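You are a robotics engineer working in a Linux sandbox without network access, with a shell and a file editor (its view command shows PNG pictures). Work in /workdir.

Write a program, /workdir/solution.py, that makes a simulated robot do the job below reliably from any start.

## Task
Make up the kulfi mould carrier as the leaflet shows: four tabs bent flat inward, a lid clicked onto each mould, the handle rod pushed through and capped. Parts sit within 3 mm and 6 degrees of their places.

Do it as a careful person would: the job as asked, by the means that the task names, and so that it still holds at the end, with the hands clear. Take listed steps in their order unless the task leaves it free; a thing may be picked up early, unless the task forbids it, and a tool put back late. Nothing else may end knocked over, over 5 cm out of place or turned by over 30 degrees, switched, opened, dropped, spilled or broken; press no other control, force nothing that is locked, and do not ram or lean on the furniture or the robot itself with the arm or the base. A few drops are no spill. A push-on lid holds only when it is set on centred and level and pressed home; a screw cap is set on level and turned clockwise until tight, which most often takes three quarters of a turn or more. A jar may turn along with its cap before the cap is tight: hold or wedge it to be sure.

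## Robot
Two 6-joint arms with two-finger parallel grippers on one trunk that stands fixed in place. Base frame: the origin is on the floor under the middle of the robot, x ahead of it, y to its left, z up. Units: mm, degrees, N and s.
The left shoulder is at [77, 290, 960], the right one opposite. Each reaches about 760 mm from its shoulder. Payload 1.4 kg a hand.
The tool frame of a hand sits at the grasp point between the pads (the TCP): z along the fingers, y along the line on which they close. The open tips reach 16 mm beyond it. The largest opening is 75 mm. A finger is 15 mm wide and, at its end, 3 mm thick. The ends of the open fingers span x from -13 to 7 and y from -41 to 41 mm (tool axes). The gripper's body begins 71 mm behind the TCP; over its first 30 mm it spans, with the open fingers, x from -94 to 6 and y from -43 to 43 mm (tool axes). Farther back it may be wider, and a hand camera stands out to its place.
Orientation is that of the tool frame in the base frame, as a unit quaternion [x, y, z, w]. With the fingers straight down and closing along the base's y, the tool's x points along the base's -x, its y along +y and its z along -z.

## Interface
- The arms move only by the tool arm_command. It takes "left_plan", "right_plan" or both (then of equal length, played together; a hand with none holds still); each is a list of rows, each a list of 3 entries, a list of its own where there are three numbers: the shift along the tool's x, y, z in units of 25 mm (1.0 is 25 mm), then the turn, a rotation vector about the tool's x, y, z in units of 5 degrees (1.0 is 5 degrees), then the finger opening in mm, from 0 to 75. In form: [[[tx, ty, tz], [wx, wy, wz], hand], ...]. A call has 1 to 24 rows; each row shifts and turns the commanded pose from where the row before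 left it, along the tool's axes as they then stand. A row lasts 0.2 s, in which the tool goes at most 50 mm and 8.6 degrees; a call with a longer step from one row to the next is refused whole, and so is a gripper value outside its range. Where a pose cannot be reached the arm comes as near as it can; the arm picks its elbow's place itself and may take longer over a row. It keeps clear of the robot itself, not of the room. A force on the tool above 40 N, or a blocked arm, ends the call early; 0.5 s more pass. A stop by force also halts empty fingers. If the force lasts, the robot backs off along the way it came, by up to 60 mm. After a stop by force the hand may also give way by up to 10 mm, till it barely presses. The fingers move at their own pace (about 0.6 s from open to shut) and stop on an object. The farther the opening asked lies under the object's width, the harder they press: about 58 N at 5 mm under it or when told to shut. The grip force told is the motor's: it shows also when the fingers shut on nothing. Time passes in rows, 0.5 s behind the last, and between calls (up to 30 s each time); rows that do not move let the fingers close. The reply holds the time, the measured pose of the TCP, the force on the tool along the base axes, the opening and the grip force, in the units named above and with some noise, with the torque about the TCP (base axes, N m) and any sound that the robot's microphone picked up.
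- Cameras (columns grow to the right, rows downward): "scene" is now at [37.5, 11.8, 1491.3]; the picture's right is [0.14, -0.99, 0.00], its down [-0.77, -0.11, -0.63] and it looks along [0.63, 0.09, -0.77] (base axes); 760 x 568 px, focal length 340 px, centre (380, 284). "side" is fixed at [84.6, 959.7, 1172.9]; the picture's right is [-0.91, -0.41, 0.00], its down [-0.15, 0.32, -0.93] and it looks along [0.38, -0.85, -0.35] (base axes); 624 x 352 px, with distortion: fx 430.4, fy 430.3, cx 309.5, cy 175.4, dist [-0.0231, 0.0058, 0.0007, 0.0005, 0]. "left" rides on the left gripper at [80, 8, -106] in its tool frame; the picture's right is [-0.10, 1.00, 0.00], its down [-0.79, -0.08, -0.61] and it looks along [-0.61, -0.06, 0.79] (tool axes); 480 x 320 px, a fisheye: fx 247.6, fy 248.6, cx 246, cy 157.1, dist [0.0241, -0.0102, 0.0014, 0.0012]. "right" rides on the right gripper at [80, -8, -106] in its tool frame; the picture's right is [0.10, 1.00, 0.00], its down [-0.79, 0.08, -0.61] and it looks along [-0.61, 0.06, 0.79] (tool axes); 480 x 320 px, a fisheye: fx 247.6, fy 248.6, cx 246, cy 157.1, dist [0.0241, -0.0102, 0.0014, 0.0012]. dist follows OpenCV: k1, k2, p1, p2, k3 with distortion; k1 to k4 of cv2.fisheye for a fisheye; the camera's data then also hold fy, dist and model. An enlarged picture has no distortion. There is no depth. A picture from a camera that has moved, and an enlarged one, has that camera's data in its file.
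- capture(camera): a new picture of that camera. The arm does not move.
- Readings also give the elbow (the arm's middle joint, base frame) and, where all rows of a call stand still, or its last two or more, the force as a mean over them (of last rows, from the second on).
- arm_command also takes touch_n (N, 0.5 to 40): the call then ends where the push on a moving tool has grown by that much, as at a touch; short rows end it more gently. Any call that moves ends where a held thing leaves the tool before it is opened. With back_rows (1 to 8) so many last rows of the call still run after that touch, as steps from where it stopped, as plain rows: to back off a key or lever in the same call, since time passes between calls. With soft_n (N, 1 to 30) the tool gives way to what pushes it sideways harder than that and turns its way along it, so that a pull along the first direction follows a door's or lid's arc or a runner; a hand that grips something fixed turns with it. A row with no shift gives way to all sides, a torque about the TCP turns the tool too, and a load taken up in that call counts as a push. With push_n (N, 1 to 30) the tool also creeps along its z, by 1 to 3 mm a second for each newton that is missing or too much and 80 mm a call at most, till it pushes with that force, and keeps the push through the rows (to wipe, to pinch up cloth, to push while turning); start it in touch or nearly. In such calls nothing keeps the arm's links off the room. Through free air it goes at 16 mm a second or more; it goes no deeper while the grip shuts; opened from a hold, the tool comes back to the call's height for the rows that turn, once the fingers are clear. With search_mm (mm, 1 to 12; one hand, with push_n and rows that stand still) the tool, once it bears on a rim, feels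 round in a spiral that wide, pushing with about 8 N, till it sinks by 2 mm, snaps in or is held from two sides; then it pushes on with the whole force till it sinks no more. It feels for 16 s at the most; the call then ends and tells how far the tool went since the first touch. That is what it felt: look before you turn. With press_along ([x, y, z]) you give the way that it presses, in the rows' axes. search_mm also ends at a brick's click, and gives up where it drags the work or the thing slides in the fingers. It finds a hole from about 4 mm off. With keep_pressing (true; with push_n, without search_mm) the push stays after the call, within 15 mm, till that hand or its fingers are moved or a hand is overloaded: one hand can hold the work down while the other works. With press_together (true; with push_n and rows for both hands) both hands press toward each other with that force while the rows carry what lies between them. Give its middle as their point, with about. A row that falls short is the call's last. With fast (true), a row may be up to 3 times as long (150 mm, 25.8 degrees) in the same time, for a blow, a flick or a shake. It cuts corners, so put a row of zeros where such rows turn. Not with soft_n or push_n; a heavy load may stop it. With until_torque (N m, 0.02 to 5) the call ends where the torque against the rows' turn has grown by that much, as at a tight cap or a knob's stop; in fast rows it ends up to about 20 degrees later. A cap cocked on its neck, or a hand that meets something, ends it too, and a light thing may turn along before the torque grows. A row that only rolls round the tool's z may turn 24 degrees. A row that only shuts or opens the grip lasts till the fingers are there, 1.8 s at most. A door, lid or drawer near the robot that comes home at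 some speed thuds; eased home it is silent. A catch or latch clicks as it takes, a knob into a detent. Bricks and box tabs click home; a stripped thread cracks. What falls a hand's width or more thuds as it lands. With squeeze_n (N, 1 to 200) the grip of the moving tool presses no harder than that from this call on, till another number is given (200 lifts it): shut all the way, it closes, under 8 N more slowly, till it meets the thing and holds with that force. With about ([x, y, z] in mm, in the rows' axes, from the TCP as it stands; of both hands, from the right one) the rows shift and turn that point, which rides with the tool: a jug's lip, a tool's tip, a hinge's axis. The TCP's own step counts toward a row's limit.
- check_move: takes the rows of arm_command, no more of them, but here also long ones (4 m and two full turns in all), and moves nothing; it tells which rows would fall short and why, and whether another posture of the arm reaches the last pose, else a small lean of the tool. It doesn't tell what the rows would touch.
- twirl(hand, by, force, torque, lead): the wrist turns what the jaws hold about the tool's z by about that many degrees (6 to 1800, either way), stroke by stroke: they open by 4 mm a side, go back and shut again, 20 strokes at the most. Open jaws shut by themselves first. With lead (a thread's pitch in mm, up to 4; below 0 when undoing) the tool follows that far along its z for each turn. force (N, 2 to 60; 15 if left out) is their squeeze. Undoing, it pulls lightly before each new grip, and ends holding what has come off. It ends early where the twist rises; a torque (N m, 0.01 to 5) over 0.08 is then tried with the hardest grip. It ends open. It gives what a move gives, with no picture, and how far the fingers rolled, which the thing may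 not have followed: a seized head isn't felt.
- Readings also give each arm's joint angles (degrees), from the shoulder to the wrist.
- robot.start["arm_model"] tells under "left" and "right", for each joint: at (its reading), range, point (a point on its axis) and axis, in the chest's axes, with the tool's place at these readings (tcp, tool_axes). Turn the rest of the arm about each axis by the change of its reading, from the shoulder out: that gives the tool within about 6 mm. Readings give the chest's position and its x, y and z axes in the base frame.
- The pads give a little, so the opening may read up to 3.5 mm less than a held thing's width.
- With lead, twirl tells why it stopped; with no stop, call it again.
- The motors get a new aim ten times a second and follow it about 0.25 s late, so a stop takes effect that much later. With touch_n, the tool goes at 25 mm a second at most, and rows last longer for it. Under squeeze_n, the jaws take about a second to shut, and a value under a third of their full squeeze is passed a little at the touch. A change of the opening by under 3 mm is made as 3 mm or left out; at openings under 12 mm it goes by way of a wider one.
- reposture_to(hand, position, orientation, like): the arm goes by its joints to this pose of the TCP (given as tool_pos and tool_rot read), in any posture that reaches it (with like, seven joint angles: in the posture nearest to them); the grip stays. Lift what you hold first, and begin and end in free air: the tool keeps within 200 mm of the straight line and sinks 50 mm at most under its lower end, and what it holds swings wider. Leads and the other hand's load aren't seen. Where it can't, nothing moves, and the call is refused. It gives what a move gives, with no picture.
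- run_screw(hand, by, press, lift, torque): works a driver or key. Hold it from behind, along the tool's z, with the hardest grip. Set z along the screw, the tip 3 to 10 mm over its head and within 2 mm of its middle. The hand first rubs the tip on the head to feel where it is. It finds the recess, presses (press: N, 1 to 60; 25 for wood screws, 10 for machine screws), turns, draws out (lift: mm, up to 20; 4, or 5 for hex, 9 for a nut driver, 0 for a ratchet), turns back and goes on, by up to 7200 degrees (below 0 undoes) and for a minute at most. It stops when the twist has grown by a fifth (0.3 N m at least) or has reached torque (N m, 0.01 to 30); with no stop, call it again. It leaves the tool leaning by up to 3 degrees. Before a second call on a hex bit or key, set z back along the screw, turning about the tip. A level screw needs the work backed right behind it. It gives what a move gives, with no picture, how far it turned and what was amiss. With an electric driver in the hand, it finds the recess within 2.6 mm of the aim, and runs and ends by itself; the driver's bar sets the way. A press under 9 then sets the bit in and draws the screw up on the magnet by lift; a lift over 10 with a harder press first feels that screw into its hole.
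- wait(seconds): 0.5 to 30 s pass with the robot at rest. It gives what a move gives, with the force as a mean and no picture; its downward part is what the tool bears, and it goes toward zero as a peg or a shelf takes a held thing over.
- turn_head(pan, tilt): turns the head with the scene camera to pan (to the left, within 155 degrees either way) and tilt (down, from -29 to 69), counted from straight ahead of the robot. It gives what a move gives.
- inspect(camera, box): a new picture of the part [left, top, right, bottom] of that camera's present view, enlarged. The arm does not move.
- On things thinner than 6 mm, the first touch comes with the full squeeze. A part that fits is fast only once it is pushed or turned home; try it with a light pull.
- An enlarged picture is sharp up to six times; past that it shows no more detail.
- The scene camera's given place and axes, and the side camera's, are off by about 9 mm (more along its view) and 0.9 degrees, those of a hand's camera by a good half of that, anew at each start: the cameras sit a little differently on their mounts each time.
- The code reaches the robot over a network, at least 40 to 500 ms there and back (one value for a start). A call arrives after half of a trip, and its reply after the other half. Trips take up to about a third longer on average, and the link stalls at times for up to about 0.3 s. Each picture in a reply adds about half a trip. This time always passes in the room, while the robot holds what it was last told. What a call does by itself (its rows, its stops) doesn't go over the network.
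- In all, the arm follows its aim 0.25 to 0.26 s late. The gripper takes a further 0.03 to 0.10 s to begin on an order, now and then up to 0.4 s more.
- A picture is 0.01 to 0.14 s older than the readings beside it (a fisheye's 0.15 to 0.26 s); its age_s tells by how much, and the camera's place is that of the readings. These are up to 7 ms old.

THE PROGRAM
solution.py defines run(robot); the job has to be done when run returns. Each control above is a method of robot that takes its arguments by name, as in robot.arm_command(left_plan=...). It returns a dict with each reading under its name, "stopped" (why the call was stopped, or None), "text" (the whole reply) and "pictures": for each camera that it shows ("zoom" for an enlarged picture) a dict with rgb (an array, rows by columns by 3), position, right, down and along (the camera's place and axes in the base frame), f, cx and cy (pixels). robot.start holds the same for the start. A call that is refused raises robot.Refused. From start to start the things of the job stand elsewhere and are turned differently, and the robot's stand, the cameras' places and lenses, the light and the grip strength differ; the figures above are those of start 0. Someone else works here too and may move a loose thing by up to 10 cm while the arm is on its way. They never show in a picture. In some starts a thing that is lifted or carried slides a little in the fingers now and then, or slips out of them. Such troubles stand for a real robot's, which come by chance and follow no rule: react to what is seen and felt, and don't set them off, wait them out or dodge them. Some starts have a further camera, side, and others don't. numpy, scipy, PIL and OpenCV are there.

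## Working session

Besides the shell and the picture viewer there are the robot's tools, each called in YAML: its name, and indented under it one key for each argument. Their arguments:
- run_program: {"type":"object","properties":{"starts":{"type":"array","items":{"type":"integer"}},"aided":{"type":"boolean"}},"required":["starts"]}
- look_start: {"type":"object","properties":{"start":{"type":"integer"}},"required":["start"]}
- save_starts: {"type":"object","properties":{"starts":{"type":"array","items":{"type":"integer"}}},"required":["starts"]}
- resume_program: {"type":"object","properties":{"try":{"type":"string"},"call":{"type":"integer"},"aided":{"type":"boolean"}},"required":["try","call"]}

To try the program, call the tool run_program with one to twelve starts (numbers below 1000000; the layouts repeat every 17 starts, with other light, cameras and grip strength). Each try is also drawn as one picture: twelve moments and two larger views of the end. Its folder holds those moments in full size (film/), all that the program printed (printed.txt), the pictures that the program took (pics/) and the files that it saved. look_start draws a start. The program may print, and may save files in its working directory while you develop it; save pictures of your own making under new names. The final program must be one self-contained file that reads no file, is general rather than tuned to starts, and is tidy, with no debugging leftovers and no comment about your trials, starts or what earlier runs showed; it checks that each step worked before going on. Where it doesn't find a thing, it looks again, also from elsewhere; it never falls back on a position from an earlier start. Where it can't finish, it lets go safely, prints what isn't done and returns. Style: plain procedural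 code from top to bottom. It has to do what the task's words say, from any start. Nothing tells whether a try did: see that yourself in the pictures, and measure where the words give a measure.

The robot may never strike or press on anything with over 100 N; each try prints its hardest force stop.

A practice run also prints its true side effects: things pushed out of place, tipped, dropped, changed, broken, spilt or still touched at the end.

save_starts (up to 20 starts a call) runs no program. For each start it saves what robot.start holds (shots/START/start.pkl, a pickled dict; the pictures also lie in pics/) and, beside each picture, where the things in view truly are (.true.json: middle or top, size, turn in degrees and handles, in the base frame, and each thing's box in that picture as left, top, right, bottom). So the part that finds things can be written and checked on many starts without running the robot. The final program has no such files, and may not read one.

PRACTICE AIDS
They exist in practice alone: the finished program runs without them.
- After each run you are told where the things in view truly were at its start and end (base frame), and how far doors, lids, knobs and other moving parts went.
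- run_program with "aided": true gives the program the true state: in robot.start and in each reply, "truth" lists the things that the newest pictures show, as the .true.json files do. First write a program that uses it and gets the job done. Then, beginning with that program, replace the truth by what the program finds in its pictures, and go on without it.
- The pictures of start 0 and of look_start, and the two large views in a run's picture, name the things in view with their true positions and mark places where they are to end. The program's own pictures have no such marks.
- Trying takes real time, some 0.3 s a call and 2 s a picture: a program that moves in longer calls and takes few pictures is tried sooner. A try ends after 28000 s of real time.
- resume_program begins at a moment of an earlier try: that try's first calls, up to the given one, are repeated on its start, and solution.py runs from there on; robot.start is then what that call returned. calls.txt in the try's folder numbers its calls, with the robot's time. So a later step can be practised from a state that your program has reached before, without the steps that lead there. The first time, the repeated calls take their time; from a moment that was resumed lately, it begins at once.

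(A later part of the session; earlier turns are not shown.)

```bash
cd /workdir/dev; wc job.py; head -c 29000 job.py
```

```text
  695  4263 32065 job.py


# ---------------------------------------------------------------- making room to work

def distance_to(things, kind, pose, most):
    return room_for(solids_of(things), placed(pose, SKINS[kind]), most)


def finished_carrier(spot):
    parts = [("pan", (0, 0, 0)), ("plate", (0, 0, DECK))] + [(kind, (x, y, z)) for x, y in HOLES for kind, z in (("mould", 2), ("lid", 79))]
    return [{"kind": kind, "pose": spot @ frame(None, p)} for kind, p in parts]


def free_places(w, thing):
    """Places on the table where a thing can wait, the handiest first."""
    others = [t for t in w["things"] if t is not thing]
    clear, carrier = solids_of(others), solids_of(finished_carrier(w["spot"]))
    places = []
    for x in np.arange(max(w["front"], 335), 560, 20):
        for y in range(-400, 500, 20):
            P = upright(x, y)
            body = placed(P, SKINS[thing["kind"]][::3])
            behind = x > w["spot"][0, 3] and abs(y - w["spot"][1, 3]) < 230
            room = min(room_for(clear, body, 45), room_for(carrier, body, 70) - 25)
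            if room > 20 and not behind:
                cost = (45 - room) / 10 + max(0, min(reach_of(arm, P) for arm in w["arms"].values()) - 400) / 25
                places.append((cost + gap(P, thing["pose"])[0] / 300, P))
    return [P for _, P in sorted(places, key=lambda p: p[0])]


def plan_aside(w, thing, suits=None):
    """A plan to set a thing at a free place, one that suits if that is given."""
    arms = [arm for arm in w["arms"].values() if plan_carry(w, arm, thing, [])["merit"] > POOR]
    if not arms and not thing.get("awkward"):
        thing["awkward"] = True
        return plan_aside(w, thing, suits)
    places = [P for P in (free_places(w, thing) if arms else []) if any(reach_of(arm, P) < 600 for arm in arms)]
    plans = []
    for P in places:
        if len(plans) < 4 and (suits is None or suits(P)):
            plan = best_plan(plan_carry(w, arm, thing, [P]) for arm in arms)
            plans += [dict(plan, merit=plan["merit"] - len(plans))] if plan["merit"] > POOR else []
    return best_plan(plans)


def carry_aside(w, plan, what):
    if plan["merit"] <= POOR:
        raise Trouble("no way to move %s" % what)
    take(w, plan)
    set_down(w, plan["arm"], plan["goal"])


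def choose_spot(w):
    """Where to build: within both arms' reach, with the pan along y and few things in the way."""
    fixed = [t for t in w["things"] if t["kind"] in ("block", "cradle", "rod", "cover", "plate")]
    best = (np.inf, None)
    for x in range(400, 451, 10):
        for y in range(60, 201, 10):
            spot = upright(x, y, TABLE, 90)
            room = min(distance_to(fixed, "pan", spot, 40), distance_to(fixed, "plate", shifted(spot, DECK * UP), 40))
            cost = len(crowding(w, spot)) + max(0, 25 - room) / 2 + max(0, x - y - 315) / 4
            cost += max(0, np.hypot(x - 27, y + 358) - 620) / 20 + max(0, w["front"] + 40 - x) / 12
            best = min(best, (cost, spot), key=lambda b: b[0])
    return best[1]


def crowding(w, spot):
    found = []
    for t in loose(w, "lid", "cap", "mould"):
        outside = np.abs(apply(inv(spot), t["pose"][:3, 3]))[:2] - [111, 62]
        if np.linalg.norm(np.maximum(outside, 0)) < {"lid": 38, "cap": 30, "mould": 55}[t["kind"]]:
            found.append(t)
    return found


def shut_in(w, spot):
    """The things that the finished carrier would make hard to take."""
    fixed = [t for t in w["things"] if t["kind"] in ("block", "cradle", "rod", "cover", "leaflet", "beam", "bottle")]
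    found = []
    for t in loose(w, "lid", "cap", "mould"):
        if gap(t["pose"], spot)[0] < 300:
            free, hemmed = [best_plan(plan_carry(dict(w, things=fixed + more), arm, t, []) for arm in w["arms"].values())["merit"]
                            for more in ([], finished_carrier(spot))]
            found += [t] if hemmed < min(free - 4, 0) else []
    return found


def place_pan(w):
    if carrier_built(w):
        return
    w["spot"] = w["spot"] if "spot" in w else choose_spot(w)
    while True:
        crowd = crowding(w, w["spot"]) or shut_in(w, w["spot"])
        if not crowd:
            break
        carry_aside(w, best_plan(plan_aside(w, t) for t in crowd), "what stands where the pan has to go")
    pan = one(w, "pan")
    if all(np.any(np.array(gap(spun(pan["pose"], a), w["spot"])) > [12, 4]) for a in (0, 180)):
        carry_aside(w, plan_carry(w, w["arms"]["left"], pan, [w["spot"]]), "the pan")


# ---------------------------------------------------------------- the plate

ON_TABLE = [3, 3, 0.2, 0.05, 0.05, 1.5]


def attach(w, thing, seat):
    """Makes a thing part of the carrier, at seat in the plate's frame."""
    thing["seat"] = seat
    drop(w, thing)
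    w["things"].append(thing)
    follow_plate(w)


def follow_plate(w):
    for thing in w["things"]:
        if "seat" in thing:
            thing["pose"] = one(w, "plate")["pose"] @ thing["seat"]


def look_at_carrier(w, arm):
    plate = one(w, "plate")
    view = look(w, arm, [(plate, ON_TABLE)])
    follow_plate(w)
    if plate["match"] < 0.5 and plate["seen"] > 20:
        raise Trouble("the carrier is not where it was")
    return view


def find_carrier(w):
    """Finds the carrier from the head, near its place or else farther off. Returns the picture."""
    plate = one(w, "plate")
    last = plate["pose"]
    view = head_look(w, [(plate, ON_TABLE)], 14)
    if plate["match"] < 0.6:
        wide = head_zoom(w, np.vstack([apply(last, SKINS["plate"][:, :3]) + d for d in ((110, 110, 0), (-110, -110, 0))]))
        poses = [upright(0, 0, last[2, 3], heading(last) + a) for a in range(-32, 33, 4)]
        tried = []
        for guess in candidates([wide], w["head"], "plate", poses, around(last, 120), 3, 6, 10):
            plate["pose"] = guess["pose"]
            follow_plate(w)
            adjust([wide], w["head"], STILL, [(plate, ON_TABLE)], w["things"] + in_the_way(w), (6, 4, 3, 2, 1.5))
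            tried.append((plate["match"] * min(plate["seen"], 100), plate["pose"]))
        plate["pose"] = max(tried, key=lambda t: t[0])[1]
        follow_plate(w)
        view = head_look(w, [(plate, ON_TABLE)])
    plate["pose"] = plate["pose"] if plate["match"] > 0.5 else last
    follow_plate(w)
    if plate["match"] <= 0.5:
        raise Trouble("the carrier is not to be seen")
    return view


def join_plate(w):
    pan, plate = one(w, "pan"), one(w, "plate")
    p = plate["pose"][:3, 3]
    p = p + (p - w["head"][:3, 3]) * (TABLE + DECK - p[2]) / (p[2] - w["head"][2, 3])
    plate["pose"] = upright(*p, heading(plate["pose"]))
    pan["outline"], pan["solids"] = pan_outline(), SOLIDS["pan"][:4]
    attach(w, pan, frame(None, (0, 0, -DECK)))
    for x, y in TABS:
        attach(w, {"kind": "tab", "bend": 0, "fast": False, "rounds": 0}, upright(x, y, -1, 0 if x < 0 else 180))


def feel_for_slots(w, arm, T, along):
    """Lowers the plate onto the tabs and rubs it to and fro till they come through its slots."""
    top = shifted(T, 17 * UP)
    bear(w, arm, [wound_up(arm, top)], 3)
    for side in (0, 4, -4, 8, -8):
        if short_of(arm, T) > 15:
            bear(w, arm, [wound_up(arm, shifted(top, side * along), -3 * UP)], 2)
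            log("sweep", side, difference(hand_pose(arm), T))
    return short_of(arm, T) <= 15


def fit_plate(w):
    arm, pan, plate = w["arms"]["left"], one(w, "pan"), one(w, "plate")
    if carrier_built(w):
        return
    plan = plan_carry(w, arm, plate, [shifted(pan["pose"], DECK * UP)], [pan])
    if plan["merit"] <= POOR:
        raise Trouble("no way to take the plate")
    if gap(plan["goal"], pan["pose"])[1] > 90:
        pan["pose"] = spun(pan["pose"], 180)
    take(w, plan)
    head_look(w, [(pan, STANDING)])
    if pan["match"] < 0.6:
        raise Trouble("the pan is not where it was")
    travel(w, arm, shifted(hand_for(arm, pan["pose"]), (DECK + 42) * UP))
    look(w, arm)
    for _ in range(4):
        arrive(w, arm, shifted(hand_for(arm, pan["pose"]), (DECK + 30) * UP), 2.0, 3.0)
        head_look(w, [(plate, [4, 4, 0.7, 2, 2, 3]), (pan, [0.5, 0.5, 0.05, 0.01, 0.01, 0.3])])
        if min(plate["match"], pan["match"]) < 0.55:
            raise Trouble("the plate is not over the pan")
        arm["hold"] = inv(hand_pose(arm)) @ plate["pose"]
        T = shifted(hand_for(arm, pan["pose"]), DECK * UP)
        arrive(w, arm, shifted(T, 26 * UP), 0.5, 2.0)
        if feel_for_slots(w, arm, T, pan["pose"][:3, 0]):
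            break
        bear(w, arm, [wound_up(arm, shifted(T, 33 * UP))], 6)
    else:
        raise Trouble("the plate does not go over the tabs")
    bear(w, arm, [wound_up(arm, T), wound_up(arm, T, -4 * UP)], 4)
    log("home", difference(hand_pose(arm), T))
    let_go(w, arm, shifted(pan["pose"], DECK * UP))
    head_look(w, [(plate, [3, 3, 5, 2, 2, 2]), (pan, ON_TABLE)])
    miss = difference(plate["pose"], shifted(pan["pose"], DECK * UP))
    if plate["match"] < 0.6 or np.linalg.norm(miss[:3]) > 5 or np.linalg.norm(miss[3:]) > 2:
        raise Trouble("the plate does not lie flat on the pan")
    join_plate(w)


# ---------------------------------------------------------------- the tabs

def set_bend(w, tab, angle):
    tab["seat"], tab["bend"] = tab["seat"] @ frame(turn([0, angle - tab["bend"], 0])), angle
    follow_plate(w)


def bent(tab, angle):
    """The tab's frame if it were bent by angle; at 0, x points inward along the plate."""
    return tab["pose"] @ frame(turn([0, angle - tab["bend"], 0]))


def fingertips_at(R, point):
    """A hand whose lowest finger corner is at the height of point, with the finger ends around it."""
    return frame(R, np.array(point) - R @ [6 * min(1.0, 2 * abs(R[2, 0])), 0, 16])


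def tab_approach(tab, G, lean):
    """The open hand around an upright tab, leaning inward by lean."""
    return shifted(bent(tab, lean) @ G, -14.6 * np.tan(np.radians(lean - tab["bend"])) * bent(tab, 0)[:3, 0])


def plan_twist(w, arm, tab):
    field, outward = solids_of(w["things"], [tab]), np.sign(tab["seat"][1, 3] * tab["seat"][1, 1])
    best = {"merit": POOR}
    for lean, twist, cost in ((0, 50, 0), (12, 50, 0.5), (25, 50, 1.5), (0, 38, 3)):
        for azimuth, tilt in [(a, t) for a in (-90, 90) for t in (0, 5, 10, 15, 35, 40, 45, 50)]:
            G = fingertips_at(hand_axes(azimuth, tilt), (0, 2 * outward, 9))
            points, beat = hand_skin(16), best["merit"] + cost
            points = points[points[:, 2] < -10]
            poses = above(tab_approach(tab, G, lean + tab["bend"]), (0, 20, 45))
            score = merit(arm, field, poses, points, beat)
            if score > POOR:
                poses = [bent(tab, a) @ G for a in (25, twist)] + [bent(tab, twist) @ shifted(G, 26 * UP)]
                score = min(score, merit(arm, field, poses, points * [1, 0.85, 1, 1], beat) + 2)
            if score - cost > best["merit"] and score > POOR + 2:
                best = {"merit": score - cost, "arm": arm, "grasp": G, "lean": lean + tab["bend"], "twist": twist}
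    return best


def twist_tab(w, tab):
    """Grips a tab by its faces and turns it over, as far as the plate leaves room for the fingers."""
    plan = best_plan(plan_twist(w, arm, tab) for arm in w["arms"].values())
    if plan["merit"] <= POOR:
        raise Trouble("no way to grip a tab")
    arm, G = plan["arm"], plan["grasp"]
    log("twist", arm["side"], "%.1f" % plan["merit"], plan["lean"], plan["twist"], G[:3, 2])
    park(w, other_arm(w, arm))
    travel(w, arm, shifted(tab_approach(tab, G, plan["lean"]), 45 * UP), 16)
    look_at_carrier(w, arm)
    T = tab_approach(tab, G, plan["lean"])
    arrive(w, arm, shifted(T, 20 * UP), 1.5, 4.0)
    arrive(w, arm, T, 1.0, 1.0, 6.0)
    grip(w, arm, 0)
    bear(w, arm, [wound_up(arm, bent(tab, a) @ G, -1.5 * UP) for a in np.linspace(plan["lean"], plan["twist"], 10)], 13)
    log("twisted", difference(hand_pose(arm), bent(tab, plan["twist"]) @ G), arm["force"])
    set_bend(w, tab, plan["twist"])
    relax(w, arm)
    grip(w, arm, 8)
    bear(w, arm, [wound_up(arm, tab["pose"] @ shifted(G, 26 * UP))])


def plan_poke(w, arm, point, without):
    """The best way to bring the shut fingertips down on point."""
    field, best = solids_of(w["things"], without), {"merit": POOR}
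    for tilt in (0, 10, 20, 30, 40):
        G = fingertips_at(hand_axes(0, tilt), (0, 0, 0))
        score, pose = best_spin(arm, field, [frame(None, point)], G, range(0, 360, 15), 0, (8, 20, 45), best["merit"] + tilt / 10)
        if score - tilt / 10 > best["merit"]:
            best = {"merit": score - tilt / 10, "arm": arm, "pose": pose @ G}
    return best


def poke(w, point, without, clear, force):
    """Presses down on a point of the carrier with the shut fingertips, from clear mm above. Returns whether it snapped."""
    plan, plate = best_plan(plan_poke(w, arm, point, without) for arm in w["arms"].values()), one(w, "plate")
    if plan["merit"] <= POOR:
        raise Trouble("no way to press on a %s" % without[0]["kind"])
    arm, G = plan["arm"], inv(plate["pose"]) @ plan["pose"]
    log("poke", arm["side"], "%.1f" % plan["merit"], plan["pose"][:3, 2], plan["pose"][:3, 0])
    park(w, other_arm(w, arm))
    travel(w, arm, shifted(plan["pose"], 45 * UP), 0)
    look_at_carrier(w, arm)
    T = plate["pose"] @ G
    arrive(w, arm, shifted(T, clear * UP), 1.0, 2.0)
    w["heard"] = ""
    bear(w, arm, [wound_up(arm, T)], 4)
    snapped = pulse(w, [(arm, T, -force * UP, apply(T, (3, 0, 16)))])
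    log("pressed", difference(hand_pose(arm), T), arm["force"], snapped)
    bear(w, arm, [wound_up(arm, shifted(T, 45 * UP))], 12)
    return snapped


def flatten_tab(w, tab):
    poke(w, apply(bent(tab, 0), (15, 0, 3)), [tab], 18, 19)
    set_bend(w, tab, 90)


def seen_bend(view, camera, tab):
    """The bend of a tab that a picture bears out best, or 0 if it shows none."""
    nudges = np.array([(x, y, z) for x in (-1, 0, 1) for y in (-1, 0, 1) for z in (-1, 0, 1)], float)
    poses = {a: shifted(bent(tab, a) @ frame(None, (0, 0, -1.5)), 4.5 * np.sin(np.radians(a)) * UP) for a in range(30, 91, 10)}
    support = {a: scan(view, camera, {"kind": "tab", "pose": P}, nudges, 0.8).max() for a, P in poses.items()}
    log("tab seen", np.array(list(support.values())))
    return max(support, key=support.get) if max(support.values()) > 0.13 else 0


def bend_tabs(w):
    while True:
        tabs = [t for t in all_of(w, "tab") if not t["fast"] and t["rounds"] < 4]
        if not tabs:
            return
        for tab in tabs:
            if tab["bend"] < 35:
                twist_tab(w, tab)
            if tab["bend"] < 90:
                flatten_tab(w, tab)
        park_both(w)
        view = find_carrier(w)
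        for tab in tabs:
            angle = seen_bend(view, w["head"], tab)
            tab["fast"], tab["rounds"] = angle >= 80, tab["rounds"] + 1
            set_bend(w, tab, 90 if tab["fast"] else angle)


# ---------------------------------------------------------------- what sits on the carrier

MOULD_SEATS = [frame(None, (x, y, 2 - DECK)) for x, y in HOLES]
LID_SEATS = [frame(None, (x, y, 79 - DECK)) for x, y in HOLES]


def rod_seat(w):
    """Where the rod ends up in the plate's frame, with its head to the left."""
    s = np.sign(one(w, "plate")["pose"][1, 0])
    return frame(turn([0, 0, 90 + 90 * s]) @ turn([0, 90, 0]), (s * (EAR + 1), 0, EYE))


def cap_seat(w):
    return rod_seat(w) @ frame(None, (0, 0, 2 * EAR + 3))


def seated(w, kind, seat):
    return next((t for t in all_of(w, kind) if "seat" in t and gap(t["seat"], seat)[0] < 22), None)


def seen_at(w, view, kind, seat):
    """The seat, near the given one, at which a picture from the head shows a part of a kind, or None."""
    plate, known, level = one(w, "plate"), seated(w, kind, seat), kind in ("rod", "cap")
    thing = {"kind": kind, "pose": plate["pose"] @ seat}
    blockers = [t for t in w["things"] if "seat" in t and t is not known] + [plate] + in_the_way(w)
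    spread, reaches = ([0.3, 1.5, 6, 0.5, 0.1, 0.1], (8, 6, 4, 3, 2, 1)) if level else ([2, 2, 0.1, 0.01, 0.01, 0.01], (4, 3, 2, 1.5, 1))
    adjust([view], w["head"], STILL, [(thing, spread)], blockers, reaches)
    off = apply(inv(plate["pose"] @ seat), thing["pose"][:3, 3])
    shown = thing["match"] > 0.62 and np.hypot(*off[:2]) < 4.5 and (kind == "rod" or has_its_colour([view], w["head"], thing, blockers))
    log("seat", kind, shown, "%.2f/%d" % (thing["match"], thing["seen"]), off)
    return seat @ frame(None, off) if shown else None


def review(w):
    """Checks from the head which parts sit on the carrier. Returns the kinds of those that were wrongly thought to."""
    park_both(w)
    view, gone = find_carrier(w), []
    places = [("rod", rod_seat(w)), ("cap", cap_seat(w))] + [("lid", s) for s in LID_SEATS] + [("mould", s) for s in MOULD_SEATS]
    for kind, seat in places:
        known = seated(w, kind, seat)
        covered = kind == "mould" and seated(w, "lid", shifted(seat, 77 * UP))
        if (known or missing(w, kind) > 0) and not covered:
            shown = seen_at(w, view, kind, seat)
            if shown is not None:
                attach(w, known or {"kind": kind, "fast": kind in ("mould", "rod")}, shown)
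            elif known:
                drop(w, known)
                gone.append(kind)
    return gone


def confirm(w):
    for kind in review(w):
        raise Trouble("a %s is not on the carrier" % kind)


# ---------------------------------------------------------------- moulds and lids

def next_carry(w, kind, seats):
    """A plan to bring a loose thing of a kind to the one of seats that is farthest from the right arm."""
    plate, right = one(w, "plate"), w["arms"]["right"]
    if not loose(w, kind):
        raise Trouble("a %s is missing" % kind)
    seat = max(seats, key=lambda s: reach_of(right, plate["pose"] @ s))
    goal, under = plate["pose"] @ seat, [seated(w, "mould", shifted(seat, -77 * UP))]
    for _ in range(3):
        plan = best_plan(plan_carry(w, arm, t, [goal], under) for t in loose(w, kind) for arm in w["arms"].values())
        if plan["merit"] > -4:
            return plan

        def suits(P):
            arms = [arm for arm in w["arms"].values() if reach_of(arm, P) < 600]
            return any(plan_carry(w, arm, {"kind": kind, "pose": P}, [goal], under)["merit"] > max(plan["merit"] + 2, -4) for arm in arms)

        aside = best_plan(plan_aside(w, t, suits) for t in loose(w, kind)[:3])
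        if aside["merit"] <= POOR < plan["merit"]:
            return plan
        carry_aside(w, aside, "a %s to the carrier" % kind)
    raise Trouble("no way to bring a %s to the carrier" % kind)


def set_mould(w, plan):
    arm, mould, plate = plan["arm"], plan["thing"], one(w, "plate")
    seat = inv(plate["pose"]) @ plan["goal"]
    take(w, plan)
    travel(w, arm, shifted(hand_for(arm, plate["pose"] @ seat), 70 * UP))
    for _ in range(4):
        look_at_carrier(w, arm)
        T = hand_for(arm, plate["pose"] @ seat)
        if enter(w, arm, T, (56, 50, 44, 36)):
            break
        log("mould caught", difference(hand_pose(arm), T))
        bear(w, arm, [wound_up(arm, shifted(T, 70 * UP))])
    else:
        raise Trouble("a mould does not go into its hole")
    glide(w, arm, shifted(T, 18 * UP), 6.0)
    glide(w, arm, shifted(T, -1 * UP), 5.0)
    log("mould down", difference(hand_pose(arm), T))
    let_go(w, arm, plate["pose"] @ seat)
    attach(w, mould, seat)


def empty_seats(w, kind, seats):
    return [s for s in seats if not seated(w, kind, s)]


def set_moulds(w):
    while empty_seats(w, "mould", MOULD_SEATS):
        set_mould(w, next_carry(w, "mould", empty_seats(w, "mould", MOULD_SEATS)))
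        if not empty_seats(w, "mould", MOULD_SEATS):
            confirm(w)


def press_lid(w, plan):
    arm, lid, plate = plan["arm"], plan["thing"], one(w, "plate")
    seat = inv(plate["pose"]) @ plan["goal"]
    mould = seated(w, "mould", shifted(seat, -77 * UP))
    take(w, plan)
    travel(w, arm, shifted(hand_for(arm, plate["pose"] @ seat), 35 * UP))
    w["heard"] = ""
    for _ in range(4):
        look_at_carrier(w, arm)
        T, middle = hand_for(arm, plate["pose"] @ seat), apply(plate["pose"] @ seat, (0, 0, 6))
        mouth = shifted(T, 0.8 * (mould["pose"][:3, 3] - middle) * [1, 1, 0])
        enter(w, arm, mouth, (15, 10, 6))
        if bear_in(w, arm, mouth, middle, UP, 4):
            break
        bear(w, arm, [wound_up(arm, shifted(T, 28 * UP))])
    else:
        raise Trouble("a lid does not go onto its mould")
    lid["fast"] = any(pulse(w, [(arm, T, -force * UP, middle)]) for force in (21, 25))
    log("lid pressed", lid["fast"], difference(hand_pose(arm), T))
    let_go(w, arm, plate["pose"] @ seat)
    attach(w, lid, seat)


def press_lids(w):
    while empty_seats(w, "lid", LID_SEATS):
        press_lid(w, next_carry(w, "lid", empty_seats(w, "lid", LID_SEATS)))
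        if not empty_seats(w, "lid", LID_SEATS):
            confirm(w)
    for lid in all_of(w, "lid"):
        if not lid["fast"] and not lid.get("poked"):
            lid["fast"] = any(poke(w, apply(lid["pose"], (0, 0, LID_HEIGHT)), [lid], 12, force) for force in (28, 34))
            lid["poked"] = True


# ---------------------------------------------------------------- the rod and its cap

def watch(w, arm, points):
    """Brings a hand's camera to where it sees points from low down, and leaves the head its view of them."""
    field, best = obstacles(w, arm), (POOR, None)
    for azimuth, distance, tilt in [(a, d, t) for a in (45, 35, 55, 25, 65) for d in (250, 290, 330) for t in (70, 60)]:
        R = hand_axes(azimuth, tilt)
        T = frame(R, np.mean(points, 0) - R @ (arm["mount"][:3, 3] + distance * unit((-0.3, 0, 0.95))))
        score = merit(arm, field, [T], hand_skin(arm["width"]), best[0] + 0.5)
        if score > best[0] and not any(hidden(points, w["head"][:3, 3], b, 15).any() for b in arm_body(dict(arm, q=joints_to(arm, T)))):
            best = (score, T)
    if best[1] is None:
        raise Trouble("no place to watch the rod from")
    travel(w, arm, best[1])


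def front_end(arm, eye):
    """The end of the carried rod or cap that goes in first, as a thing of its own."""
    load = carried_thing(arm)
    if load["kind"] == "cap":
        return {"kind": "cap", "pose": load["pose"]}
    pose = load["pose"] @ frame(None, (0, 0, SHAFT))
    M = silhouette([(4, -44), (4, -30), (4, -16), (4, -1.6), (2.5, 0)], apply(inv(pose), eye), 24, PLAIN)
    M = M[(M[:, 2] > -2) | (abs(M[:, 5]) > 0.9)]
    shading = M[M[:, 2] < -4] * [0.5, 0.5, 1, 1, 1, 1, 1, 1, 1]
    return {"kind": "tip", "pose": pose, "outline": np.vstack([M, shading]), "middle": (0, 0, -20)}


def camera_on_plate(view, camera, plate, blockers):
    """The camera, shifted so that the plate is where the picture shows it. None if it does not show."""
    seen = dict(plate)
    slide(view, camera, seen, 6 * camera[:3, :2].T, blockers)
    adjust([view], camera, STILL, [(seen, [2, 2, 2, 0.01, 0.01, 0.01])], blockers + [seen], [3, 2, 1.5, 1, 0.7])
    log("on plate %.2f/%d" % (seen["match"], seen["seen"]), (seen["pose"] - plate["pose"])[:3, 3])
    return shifted(camera, (plate["pose"] - seen["pose"])[:3, 3]) if seen["match"] > 0.5 and seen["seen"] > 10 else None


def end_shift(w, arm, views, far):
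    """How far from its supposed place the views, (picture, camera), show the load's front end."""
    plate, axes = one(w, "plate"), carried_thing(arm)["pose"][:3, :3]
    blockers = [t for t in w["things"] if "seat" in t] + [part for a in w["arms"].values() for part in arm_body(a)]
    views = [(view, camera_on_plate(view, camera, plate, blockers + [arm["load"]])) for view, camera in views]
    views = [(view, camera, front_end(arm, camera[:3, 3])) for view, camera in views if camera is not None]
    change, support = np.zeros(3), np.zeros(1)
    for spans, step in ((np.array([far, far, 6]), 1.2), (np.array([1.5, 1.5, 1.5]), 0.25)) if views else ():
        shifts = change + np.stack(np.meshgrid(*[np.arange(-s, s + 0.1, step) for s in spans]), -1).reshape(-1, 3) @ axes.T
        support = np.array([scan(view, camera, end, shifts, step, blockers + [plate]) for view, camera, end in views])
        best = (support.sum(0) - 0.004 * np.linalg.norm(shifts, axis=1)).argmax()
        change, support = shifts[best], support[:, best]
        log("end", change, support)
    if support.max() < 0.25:
        raise Trouble("the %s is not to be seen at the ear" % arm["load"]["kind"])
    return change


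def sight_load(w, arm, watcher, target, far):
    """Corrects how the load is held from two pictures of its front end next to target. Returns the size of the change."""
    camera = hand_camera(watcher)
    eye, end = apply(one(w, "plate")["pose"], target), apply(hand_pose(arm), working_point(arm))
    points = np.array([p + (25 + far / 2) * d for p in (eye, end) for d in np.vstack([np.eye(3), -np.eye(3)])])
    close = hand_zoom(w, watcher, pixel_box(watcher["lens"], camera, points, 40))
    change = end_shift(w, arm, [(close, camera), (head_zoom(w, points), w["head"])], far)
    pose = carried_thing(arm)["pose"]
    if arm["load"]["kind"] == "rod":
        pose = swung(pose, pose[:3, 3], np.degrees(np.cross(pose[:3, 2], change) / SHAFT))
    arm["hold"] = inv(hand_pose(arm)) @ shifted(pose, end + change - apply(pose, apply(inv(arm["hold"]), working_point(arm))))
    return np.linalg.norm(change)


def steer_rod(w, arm, T, pivot, across, step):
    """Takes the rod's tip to where it is with the hand at T, by sliding the rod through pivot and turning it there."""
    for attempt in range(6):
        axis, way = carried_thing(arm)["pose"][:3, 2], way_to(arm, T)
        if np.linalg.norm(np.cross(axis, way)) < across * (1 + attempt / 5) and abs(way @ axis) < 2.5:
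            return
        swing = np.degrees(np.cross(axis, way)) / np.linalg.norm(apply(T, working_point(arm)) - pivot)
        glide(w, arm, shifted(swung(hand_pose(arm), pivot, swing * (0.8 if attempt else 1)), (way @ axis) * axis), step)


def slide_rod(w, arm, far, step):
    glide(w, arm, shifted(hand_pose(arm), far * carried_thing(arm)["pose"][:3, 2]), step)


def thread_eye(w, arm, watcher, seat, depth):
    """Takes the rod's tip through the eye that lies depth mm along the seated rod. A miss shows by the carrier giving way."""
    plate, target = one(w, "plate"), apply(seat, (0, 0, depth))

    def line_up():
        return hand_for(arm, plate["pose"] @ seat @ frame(None, (0, 0, depth - SHAFT))), -(plate["pose"] @ seat)[:3, 2]

    def stop_short(short, across):
        T, back = line_up()
        if depth:
            steer_rod(w, arm, shifted(T, short * back), (plate["pose"] @ seat)[:3, 3], across, 6.0)
        else:
            arrive(w, arm, shifted(T, short * back), across, 1 + across, 6.0, back)

    find_carrier(w)
    for _ in range(8):
        for far in (12 if depth else 30, 12, 12):
            stop_short(25, 2.0)
            if sight_load(w, arm, watcher, target, far) < 4:
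                break
        stop_short(4.5, 0.9)
        log("before eye", way_to(arm, line_up()[0]), arm["force"])
        slide_rod(w, arm, short_of(arm, *line_up()) + 11, 2.5)
        find_carrier(w)
        if short_of(arm, *line_up()) < -4:
            sight_load(w, arm, watcher, target, 3)
        log("eye", way_to(arm, line_up()[0]), arm["force"])
        if short_of(arm, *line_up()) < -2.5:
            return
        slide_rod(w, arm, short_of(arm, *line_up()) - 22, 5.0)
        find_carrier(w)
    raise Trouble("the rod does not go through an eye")


def push_rod(w):
    arm, watcher, plate, rod = w["arms"]["left"], w["arms"]["right"], one(w, "plate"), one(w, "rod")
    if rod is None:
        raise Trouble("the rod is missing")
    if "seat" in rod:
        return
    goal = plate["pose"] @ rod_seat(w)
    plan = plan_carry(w, arm, rod, [goal], [], -goal[:3, 2])
    if plan["merit"] <= POOR:
        raise Trouble("no way to take the rod")
    log("rod", "%.1f" % plan["merit"], (plan["pose"] @ plan["grasp"])[:3, 2], (plan["goal"] @ plan["grasp"])[:3, 2])
    seat = inv(plate["pose"]) @ plan["goal"]

    def along(short):
        return hand_for(arm, plate["pose"] @ seat @ frame(None, (0, 0, -short)))

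    take(w, plan)
    travel(w, arm, along(SHAFT + 37))
    look(w, arm)
    watch(w, watcher, apply(plate["pose"] @ seat, [(0, 0, 0), (0, 0, -40)]))
    thread_eye(w, arm, watcher, seat, 0)
    watch(w, watcher, apply(plate["pose"] @ seat, [(0, 0, 2 * EAR), (0, 0, 2 * EAR - 40)]))
    for short in (195, 155, 115):
        glide(w, arm, along(short), 8.0)
        log("along", way_to(arm, along(short)), arm["force"])
    steer_rod(w, arm, along(75), (plate["pose"] @ seat)[:3, 3], 3.0, 8.0)
    thread_eye(w, arm, watcher, seat, 2 * EAR)
    seat = seat @ frame(None, (0, 0, -short_of(arm, along(0), -goal[:3, 2])))
    let_go(w, arm, plate["pose"] @ seat)
    attach(w, rod, seat)


def back_rod(w, arm):
    """Pushes the rod home with th
```

```bash
cd /workdir/dev; tail -c 3200 job.py; cat main.py devrun.py logw.py exp.py build.sh brief.sh seg.sh edit.py
```

```text
[:3, 2])))
    let_go(w, arm, plate["pose"] @ seat)
    attach(w, rod, seat)


def back_rod(w, arm):
    """Pushes the rod home with the backs of the shut fingers, and leaves them there. Returns that pose in the plate's frame."""
    plate, rod = one(w, "plate"), one(w, "rod")
    goal, G = plate["pose"] @ rod_seat(w), shifted(grasps("rod")[0][0][0], (5, 0, -16))
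    score, pose = best_spin(arm, obstacles(w, arm, [rod]), [goal], G, range(-24, 25, 8), 0, (0, 25), POOR, -goal[:3, 2])
    if score <= POOR:
        raise Trouble("no way to hold the rod")
    G = inv(plate["pose"]) @ pose @ G
    travel(w, arm, shifted(plate["pose"] @ G, 45 * UP - 22 * goal[:3, 2]), 0)
    look_at_carrier(w, arm)
    arrive(w, arm, shifted(plate["pose"] @ G, -20 * goal[:3, 2]), 1.5, 2.5)
    bear(w, arm, [wound_up(arm, plate["pose"] @ G, 1.0 * goal[:3, 2])], 3)
    log("backed", difference(hand_pose(arm), plate["pose"] @ G))
    attach(w, rod, rod_seat(w))
    return G


def press_cap(w):
    arm, other, plate, cap = w["arms"]["right"], w["arms"]["left"], one(w, "plate"), one(w, "cap")
    if cap is None:
        raise Trouble("the cap is missing")
    if "seat" in cap:
        return
    goal = plate["pose"] @ cap_seat(w)

    def plan_from(pose):
        return plan_carry(dict(w, things=[t for t in w["things"] if t is not cap]), arm, dict(cap, pose=pose), [goal], [], goal[:3, 2])

    if plan_from(cap["pose"])["merit"] < -2:
        carry_aside(w, plan_aside(w, cap, lambda P: reach_of(arm, P) < 520 and plan_from(P)["merit"] > -2), "the cap to the right hand")
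    plan = dict(plan_from(cap["pose"]), thing=cap)
    log("cap", "%.1f" % plan["merit"], (plan["pose"] @ plan["grasp"])[:3, 2], (plan["goal"] @ plan["grasp"])[:3, 2], joints_to(arm, plan["goal"] @ plan["grasp"]))
    seat, back = inv(plate["pose"]) @ plan["goal"], goal[:3, 2]
    take(w, plan)
    travel(w, arm, shifted(hand_for(arm, plate["pose"] @ seat), 45 * back))
    behind = back_rod(w, other)
    w["heard"] = ""
    for attempt in range(4):
        arrive(w, arm, shifted(hand_for(arm, plate["pose"] @ seat), 26 * back), 1.5, 3.0, 8.0, back)
        sight_load(w, arm, arm, apply(rod_seat(w), (0, 0, 2 * EAR)), 5)
        T, back = hand_for(arm, plate["pose"] @ seat), (plate["pose"] @ seat)[:3, 2]
        middle = apply(plate["pose"] @ seat, (0, 0, 8))
        enter(w, arm, T, (19, 13, 8), back)
        if bear_in(w, arm, T, middle, back, 7):
            break
        bear(w, arm, [wound_up(arm, shifted(T, 24 * back))])
    else:
        raise Trouble("the cap does not go onto the rod")
    head = apply(plate["pose"] @ rod_seat(w), (0, 0, -16))
    for force in (12, 18, 24, 30):
        snapped = pulse(w, [(arm, T, -force * back, middle), (other, plate["pose"] @ behind, force * back, head)])
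        log("cap pressed", force, snapped, way_to(arm, T), difference(hand_pose(other), plate["pose"] @ behind))
        if snapped:
            break
    bear(w, other, [wound_up(other, shifted(hand_pose(other), -20 * back))])
    if not snapped:
        raise Trouble("the cap does not click onto the rod")
    let_go(w, arm, plate["pose"] @ seat, back)
    attach(w, cap, seat)
    cap["fast"] = True
    confirm(w)


# ---------------------------------------------------------------- when something has gone amiss

def back_out(w, arm):
    """Takes a hand back the way it came, to where it last stood in free air."""
    if arm["load"] and not still_held(arm):
        arm["load"] = None
    if not arm["load"] and arm["grip"] < 16 and arm["width"] > 0.5:
        grip(w, arm, arm["width"] + 8)
    if arm["hover"] is not None and gap(arm["hover"], hand_pose(arm))[0] > 8:
        glide(w, arm, arm["hover"], 8.0)


def shows(views, camera, thing, blockers):
    """Whether the pictures show a thing at or near its place; it is moved to fit."""
    seen = dict(thing)
    adjust(views, camera, STILL, [(seen, np.minimum(SPREADS.get(thing["kind"], STANDING), 4))], blockers, [5, 4, 3, 2, 1.5, 1.5])
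    if seen["match"] > 0.6:
        thing["pose"] = seen["pose"]
    return seen["match"] > 0.6 or seen["seen"] < 10


def all_found(w):
    return all(missing(w, kind) <= 0 for kind in COUNTS)


def search_by_hand(w):
    """Looks for missing parts with the hands' cameras, from above each stretch of the table."""
    for side, y, roll in (("left", 160, 70), ("left", 330, 0), ("left", 470, 0), ("right", -10, -70), ("right", -190, 0)):
        arm = w["arms"][side]
        T = frame(hand_axes(np.degrees(np.arctan2(y - 300 * SIDES[side], 380)), 8, roll), (440, y, 985))
        if not all_found(w) and hand_room(arm, solids_of(w["things"]), T, hand_skin(75)) > 15:
            park(w, other_arm(w, arm))
            travel(w, arm, T, 75)
            view = look(w, arm)
            add_found(w, [view], hand_camera(arm), (WORK_AREA[0], (y - 220, y + 220)), [hand_body(arm)])
    park_both(w)


def find_pan_and_plate(w, views):
    for kind in ("pan", "plate"):
        known = one(w, kind)
        if not (known and shows(views, w["head"], known, w["things"] + in_the_way(w))):
            drop(w, known)
            w["things"] += [t for t in [find_large(views, w["head"], kind, WORK_AREA, w["things"] + in_the_way(w))] if t]


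def survey_again(w):
    """Brings all that is known of the table up to date."""
    park_both(w)
    views, arms = head_tiles(w), in_the_way(w)
    if carrier_built(w):
        review(w)
        for cover in all_of(w, "cover"):
            others = [t for t in w["things"] if t is not cover]
            cover.update(find_large(views, w["head"], "stand", around(cover["pose"], 110), others + arms) or {})
    else:
        find_pan_and_plate(w, views)
    for thing in loose(w, "mould", "lid", "cap", "rod"):
        if not shows(views, w["head"], thing, w["things"] + arms):
            drop(w, thing)
    add_found(w, views, w["head"], WORK_AREA, arms)
    settle_in_block(w)
    log("surveyed", {k: missing(w, k) for k in COUNTS if missing(w, k)})
    search_by_hand(w)


def free_hands(w):
    """Backs both hands out of the work, sets down what they hold and takes them clear."""
    note_reading(w, w["robot"].wait(seconds=1))
    for arm in w["arms"].values():
        back_out(w, arm)
    for arm in w["arms"].values():
        if arm["load"]:
            park(w, other_arm(w, arm))
            set_down(w, arm, arm["load"]["home"])
    park_both(w)


# ---------------------------------------------------------------- the job

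def get_ready(w):
    if "front" not in w:
        first_survey(w)
        log("first", {k: missing(w, k) for k in COUNTS if missing(w, k)})
    for arm in w["arms"].values():
        if not arm["calibrated"]:
            calibrate(w, arm)
            park(w, arm)
    for kind in ("pan", "plate"):
        if missing(w, kind):
            raise Trouble("the %s is not to be seen" % kind)


def take_stock(w):
    """Looks over the table once the plate has uncovered its stand."""
    if "stock" not in w:
        survey_again(w)
        w["stock"] = True


def left_to_do(w):
    def count(kind):
        return sum("seat" in t and t.get("fast", kind in ("pan", "mould", "rod")) for t in all_of(w, kind))

    steps = [("plate over the tabs", "pan", 1), ("tabs bent flat", "tab", 4), ("moulds in the holes", "mould", 6),
             ("lids clicked on", "lid", 6), ("rod through the eyes", "rod", 1), ("cap clicked on", "cap", 1)]
    return ["%s (%d of %d)" % (name, count(kind), wanted) for name, kind, wanted in steps if count(kind) < wanted]


def run(robot):
    w = new_world(robot)
    for attempt in range(16):
        try:
            if attempt:
                free_hands(w)
            if attempt and "front" in w:
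                survey_again(w)
            for step in (get_ready, place_pan, fit_plate, bend_tabs, take_stock, set_moulds, press_lids, push_rod, press_cap):
                step(w)
            break
        except Exception as trouble:
            log("TROUBLE", trouble, _where(trouble))
            print("Taking stock, because %s." % trouble)
    for _ in range(3):
        try:
            free_hands(w)
            break
        except Exception as trouble:
            print("The hands are not clear yet, because %s." % trouble)
    print("Not done: %s." % "; ".join(left_to_do(w)) if left_to_do(w) else "The carrier is made up.")


import glob as _glob, time as _time, traceback as _tb
np.set_printoptions(precision=2, suppress=True, linewidth=170)
_W = {}
FROM = "*"


def log(*a):
    with open("notes.txt", "a") as f:
        print("[%d]" % _W["w"]["robot"].n, *a, file=f)


def checkpoint(w, name):
    r = w["robot"].wait(seconds=0.5)
    note_reading(w, r)
    key = "%.2f_%.1f_%.1f" % (r["time"], r["left_tool_pos"][0], r["right_tool_pos"][0])
    _pickle.dump({k: v for k, v in w.items() if k != "robot"}, open("ck_%s_%s.pkl" % (name, key), "wb"))
    log("CHECKPOINT", name, key)


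def _where(e):
    return [f.name for f in _tb.extract_tb(e.__traceback__)][1:] if isinstance(e, Trouble) else "".join(_tb.format_exception(e))


_new_world = new_world


def new_world(robot):
    robot = Logged(robot)
    r = robot.start
    if r["time"] < 1:
        w = _new_world(robot)
    else:
        files = sorted(_glob.glob("/workdir/runs/%s/ck_*.pkl" % FROM), key=lambda f: abs(float(f.split("_")[-3]) - r["time"]))
        w = _pickle.load(open(files[0], "rb"))
        _note_reading(w, r)
        for side, arm in w["arms"].items():
            arm.setdefault("calibrated", True)
        for t in all_of(w, "tab"):
            t.setdefault("rounds", 0), t.setdefault("fast", False)
        w["robot"] = robot
    _W["w"] = w
    return w


_place_hand = place_hand


def place_hand(arm, views, things, focus=()):
    before = [f["pose"] for f, _ in focus]
    errors = arm["errors"].copy()
    out = _place_hand(arm, views, things, focus)
    d = difference(hand_pose(arm), modelled_hand(arm, errors))
    log("look", arm["side"][0], "%.2f/%d" % out, d, *["| %s %.2f/%d %s" % (f["kind"], f["match"], f["seen"], difference(f["pose"], b)) for (f, _), b in zip(focus, before)])
    with open("looks.pkl", "ab") as f:
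        _pickle.dump((_W["w"]["robot"].n, dict(arm), [dict(t) for t in things], [dict(t) for t, _ in focus]), f)
    return out


def snap(w, points, arm=None):
    return head_zoom(w, points)


_fit_load = fit_load


def fit_load(arm, views):
    before = arm["hold"]
    out = _fit_load(arm, views)
    log("load", arm["load"]["kind"], "%.2f" % out, difference(inv(before) @ arm["hold"], np.eye(4)))
    return out


_head_look = head_look


def head_look(w, focus, *a, **k):
    for arm in w["arms"].values():
        if arm["load"]:
            carried_thing(arm)
    before = [f["pose"] for f, _ in focus]
    out = _head_look(w, focus, *a, **k)
    log("head", *["| %s %.2f/%d %s" % (f["kind"], f["match"], f["seen"], difference(f["pose"], b)) for (f, _), b in zip(focus, before)])
    with open("heads.pkl", "ab") as f:
        _pickle.dump((_W["w"]["robot"].n, w["head"], [dict(t) for t in w["things"]], [dict(t) for t, _ in focus]), f)
    return out


_note_reading = note_reading


def note_reading(w, reply):
    _note_reading(w, reply)
    for row in reply["text"].split("\n"):
        k = row.split(":")[0]
        if not (k.startswith(("left_", "right_", "chest", "head pan", "time", "stops so far")) or "allow a turn" in k):
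            log("TEXT", row[:200])


_take = take


def take(w, plan):
    G = plan["pose"] @ plan["grasp"]
    log("TAKE", plan["arm"]["side"], plan["thing"]["kind"], plan["pose"][:3, 3].round(), "tilt %.0f merit %.1f" % (np.degrees(np.arccos(-G[2, 2])), plan["merit"]),
        "" if plan["goal"] is None else plan["goal"][:3, 3].round())
    _take(w, plan)


def _stepper(step):
    def wrapped(w):
        n = w["robot"].n
        step(w)
        if w["robot"].n > n:
            checkpoint(w, step.__name__.replace("_", ""))
    return wrapped


get_ready, place_pan, fit_plate, survey_again, set_moulds, press_lids, push_rod = map(_stepper, (get_ready, place_pan, fit_plate, survey_again, set_moulds, press_lids, push_rod))
_run = run


def run(robot):
    t0 = _time.time()
    _run(robot)
    log("real", _time.time() - t0, left_to_do(_W["w"]))
import pickle as _pickle


class Logged:
    def __init__(self, robot):
        self.robot, self.start, self.Refused, self.n = robot, robot.start, robot.Refused, 0
        self.file = open("log.pkl", "wb")
        self.note("start", {}, robot.start)

    def note(self, name, args, r):
        lean = dict(r)
        lean["pictures"] = {c: {k: v for k, v in p.items() if k != "rgb"} for c, p in r.get("pictures", {}).items()}
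        _pickle.dump((self.n, name, args, lean), self.file)
        self.file.flush()

    def __getattr__(self, name):
        def call(**args):
            self.n += 1
            r = getattr(self.robot, name)(**args)
            self.note(name, args, r)
            return r
        return call


FROM = "*"
#!/bin/bash
cd /workdir/dev
cat base.py shape.py see.py survey.py arm.py plan.py steps.py job.py main.py logw.py devrun.py ${1:-exp.py} > ../solution.py
python -c "import ast;ast.parse(open('/workdir/solution.py').read())"
#!/bin/bash
# usage: brief.sh run [extra-regex]
grep -E "TAKE|TROUBLE|TEXT|CHECKPOINT|DONE|surveyed|first|stand|real|caught|Error|File${2:+|$2}" /workdir/runs/$1/notes.txt | grep -v "heard: snap" | sed 's/CHECKPOINT/CK/; s/  */ /g' | cut -c1-170
#!/bin/bash
# usage: seg.sh run from to
awk -F'[][]' -v a=$2 -v b=$3 '$2>=a && $2<=b' /workdir/runs/$1/notes.txt | sed 's/  */ /g; s/\[ /[/g; s/ \]/]/g' | cut -c1-${4:-170}
def sub(f,old,new,n=1):
    s=open(f).read(); assert s.count(old)>=1,(f,old); assert n==0 or s.count(old)==n,(f,old,s.count(old)); open(f,'w').write(s.replace(old,new))
def swap(f,start,end,new):
    s=open(f).read();a=s.index(start);b=s.index(end,a+1) if end else len(s);open(f,'w').write(s[:a]+new+s[b:])
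```

```bash
cd /workdir/dev; grep -E "twist|poke|pressed|tab seen" ../runs/027_start33/notes.txt | grep -v "lid\|cap" | sed 's/  */ /g' | cut -c1-150; echo; grep -E "twist |poke|tab seen" ../runs/027_start21/notes.txt | sed 's/  */ /g' | cut -c1-150; cat lib.py | head -70
```

```text
[85] twist left 7.1 0 50 [ 0. -0.09 -1. ]
[92] twisted [-1.41 -1.97 0.6 0.45 0.69 -0.5 ] [-3.6 0.6 4. ]
[95] poke right 7.8 [ 0.12 0.12 -0.98] [-0.7 -0.7 -0.17]
[104] pressed [ 1.43 3.66 1.81 0.6 -0.38 -0.27] [3.9 3. 3.8] False
[105] twist left 6.5 0 50 [ 0. -0.64 -0.77]
[118] twisted [-1.65 -1.16 -0.31 0.06 -0.31 -0.3 ] [-0.7 -0.5 3.5]
[121] poke right 8.0 [ 0. 0. -1.] [-0. -1. -0.]
[130] pressed [ 0.31 1.79 0.05 0.49 -0.12 0.21] [0.3 0.7 1.9] False
[131] twist left 5.6 0 38 [ 0. 0.09 -1. ]
[144] twisted [-0.49 2.61 0.9 -0.61 0.52 0.09] [-2. 2.4 0.8]
[147] poke left 8.9 [ 0. -0. -1.] [-0.97 0.26 -0. ]
[154] pressed [ 1.63 -1.62 -1.84 -0.7 -0.5 0.08] [-1.8 0.1 1.3] False
[155] twist right 6.0 25 50 [ 0. 0.26 -0.97]
[167] twisted [-2.24 2.66 -0.78 0.03 -0.09 0.54] [0.6 2.7 1.6]
[170] poke left 7.5 [-0. -0. -1.] [ 0. 1. -0.]
[178] pressed [ 0.41 -3.26 -1.35 -0.45 -0.27 -0.38] [ 0.7 -1.8 2.6] False
[182] tab seen [0. 0.02 0.07 0.13 0.2 0.35 0.44]
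[182] tab seen [0.01 0.03 0.11 0.2 0.3 0.45 0.53]
[182] tab seen [ 0.44 0.73 0.23 0.1 -0.02 -0.05 -0.06]
[182] tab seen [ 0.09 -0. 0.01 0.11 0.18 0.48 0.64]
[182] poke left 8.9 [ 0. -0. -1.] [-0.97 0.26 -0. ]
[187] pressed [ 1.67 -1.51 -1.71 -0.13 -0.28 0.1 ] [-5.9 1.3 1.7] False
[190] tab seen [ 0.38 0.73 0.24 0.11 -0.02 -0.05 -0.06]
[190] poke left 8.9 [ 0. -0. -1.] [-0.97 0.26 -0. ]
[196] pressed [ 1.46 -1.67 -1.37 -0.34 -0.46 0.27] [-0.1 0. 1.5] False
[199] tab seen [ 0.41 0.71 0.23 0.1 -0.03 -0.04 -0.06]
[199] poke left 8.9 [ 0. -0. -1.] [-0.97 0.26 -0. ]
[204] pressed [ 2.02 -0.78 -0.71 -0.04 -0.28 -0.06] [ 4.4 -2.5 1.4] False
[207] tab seen [ 0.43 0.74 0.25 0.1 -0.03 -0.04 -0.06]

[112] twist right 6.0 25 50 [ 0. 0.26 -0.97]
[126] poke left 7.5 [-0. -0. -1.] [ 0. 1. -0.]
[137] twist left 3.8 0 38 [ 0. 0.17 -0.98]
[147] poke left 8.8 [ 0. -0. -1.] [-0.97 0.26 -0. ]
[154] twist left 6.5 0 50 [ 0. -0.64 -0.77]
[169] poke right 7.9 [ 0. 0. -1.] [-0. -1. -0.]
[180] twist left 7.3 12 50 [ 0. -0.09 -1. ]
[196] poke right 7.8 [ 0.12 0.12 -0.98] [-0.7 -0.7 -0.17]
[208] tab seen [0.04 0.01 0.05 0.13 0.25 0.51 0.59]
[208] tab seen [ 0.43 0.74 0.27 0.13 -0.02 -0.05 -0.06]
[208] tab seen [0.01 0.03 0.11 0.2 0.38 0.48 0.58]
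[208] tab seen [0. 0.03 0.1 0.15 0.27 0.41 0.49]
[208] poke left 8.8 [ 0. -0. -1.] [-0.97 0.26 -0. ]
[218] tab seen [0.02 0.02 0.15 0.41 0.66 0.61 0.37]
[218] poke left 8.8 [ 0. -0. -1.] [-0.97 0.26 -0. ]
[227] tab seen [0.02 0. 0.04 0.07 0.17 0.34 0.47]
import sys; sys.path.insert(0,'/workdir/dev')
import os,time
from load import *
for _m in ('base','shape','see','survey','arm','plan','steps','job','main'):
    _f=f'/workdir/dev/{_m}.py'
    if os.path.exists(_f): exec(compile(open(_f).read(),_f,'exec'))
def draw(view,camera,things,blockers=None,up=1,col=(255,0,255)):
    img=cv2.resize(view['rgb'],None,fx=up,fy=up,interpolation=cv2.INTER_CUBIC)
    for t in things:
        M=visible_outline(t,camera[:3,3],things if blockers is None else blockers)
        if not len(M): continue
        uv,n,g,ok=project(view,camera,M,None)
        for u,v in (uv[ok]+0.5)*up-0.5:
            img[int(round(v)),int(round(u))]=col
    return img
RUNS={k:f'005_start{k}' for k in (1,2,3,4,5,6,9,10,13,14,15,16)}
def truth(L):
    N={'carrier pan':'pan','hole plate':'plate','kulfi mould':'mould','handle rod':'rod','mould lid':'lid','rod cap':'cap'}
    best=max((x[3]['truth'] for x in L if x[3].get('truth')),key=len)
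    return [dict(t,kind=N[t['name']]) for t in best if t['name'] in N]
def bestq(r,s):
    from scipy.optimize import least_squares
    P=read_pose(r,s);q0=read_joints(r,s)
    def f(q):
        d=difference(link_frames(s,q)[-1],P)
        return np.r_[d[:3]/0.06,d[3:]/0.06,(q-q0)/0.05]
    return least_squares(f,q0).x
def jac(s,q):
    T=link_frames(s,q)[-1]
    return np.array([difference(link_frames(s,q+0.01*e)[-1],T)/0.01 for e in np.eye(6)]).T
def log(*a): pass
def fake_world(things=()):
    st=pickle.load(open('/workdir/shots/0/start.pkl','rb'))
    class R: start=st
    w=new_world(R);w['things']=list(things)
    for side,arm in w['arms'].items():
        s=SIDES[side];arm['q']=joints_for(side,frame(hand_axes(60*s,12),(200,540*s,1010)))
    w['head']=frame(None,(37,11,1491))
    return w
def fake_carrier(x,y,yaw=90):
    w=fake_world([{'kind':'pan','pose':upright(x,y,TABLE,yaw)},{'kind':'plate','pose':upright(x,y,TABLE+DECK,yaw)}])
    join_plate(w);return w
def looks(run,name='looks'):
    f=open(f'/workdir/runs/{run}/{name}.pkl','rb');LK=[]
    while True:
        try: LK.append(pickle.load(f))
        except EOFError: return LK
def scatter(series,xl,yl,size=(420,300),title=''):
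    im=np.full((size[1],size[0],3),255,np.uint8)
    f=lambda x,y:(int((x-xl[0])/(xl[1]-xl[0])*size[0]),int((yl[1]-y)/(yl[1]-yl[0])*size[1]))
    st=10**np.floor(np.log10(yl[1]-yl[0]))/2
    for y in np.arange(np.ceil(yl[0]/st)*st,yl[1],st):
        cv2.line(im,f(xl[0],y),f(xl[1],y),(200,200,200) if abs(y)>1e-9 else (0,0,0));cv2.putText(im,'%g'%round(y,3),f(xl[0],y),0,0.35,(0,0,0))
    cv2.line(im,f(0,yl[0]),f(0,yl[1]),(0,0,0));cv2.rectangle(im,(0,0),(size[0]-1,size[1]-1),(0,0,0));cv2.putText(im,title,(60,14),0,0.5,(0,0,0))
    for X,Y,c,r in series:
        for x,y in zip(X,Y): cv2.circle(im,f(x,y),r,c,-1)
    return im
def topview(things,title='',s=0.6):
    im=np.full((int(540*s),int(1250*s),3),255,np.uint8)
    px=lambda x,y:(int((760-y)*s),int((810-x)*s))
    for x in (300,400,500,600,700): cv2.line(im,px(x,760),px(x,-490),(225,225,225));cv2.putText(im,str(x),px(x,760),0,0.35,(0,0,0))
    for y in range(-400,701,100): cv2.line(im,px(280,y),px(810,y),(225,225,225) if y else (160,160,160))
    for t in things:
        for p in t.get('solids') or SOLIDS[t['kind']]:
            P=np.array([px(*c[:2]) for c in apply(t['pose'],p['corners'])])
            col={'mould':(90,90,90),'lid':(230,170,0),'cap':(255,0,0),'rod':(255,0,0),'plate':(0,0,255),'pan':(0,0,0)}.get(t['kind'],(150,110,60))
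            H=cv2.convexHull(P)
            cv2.fillPoly(im,[H],col) if t['kind'] in('mould','lid','cap') else cv2.polylines(im,[H],True,col)
    cv2.putText(im,str(title),(30,16),0,0.6,(0,0,0),1);cv2.rectangle(im,(0,0),(im.shape[1]-1,im.shape[0]-1),(0,0,0));return im
```

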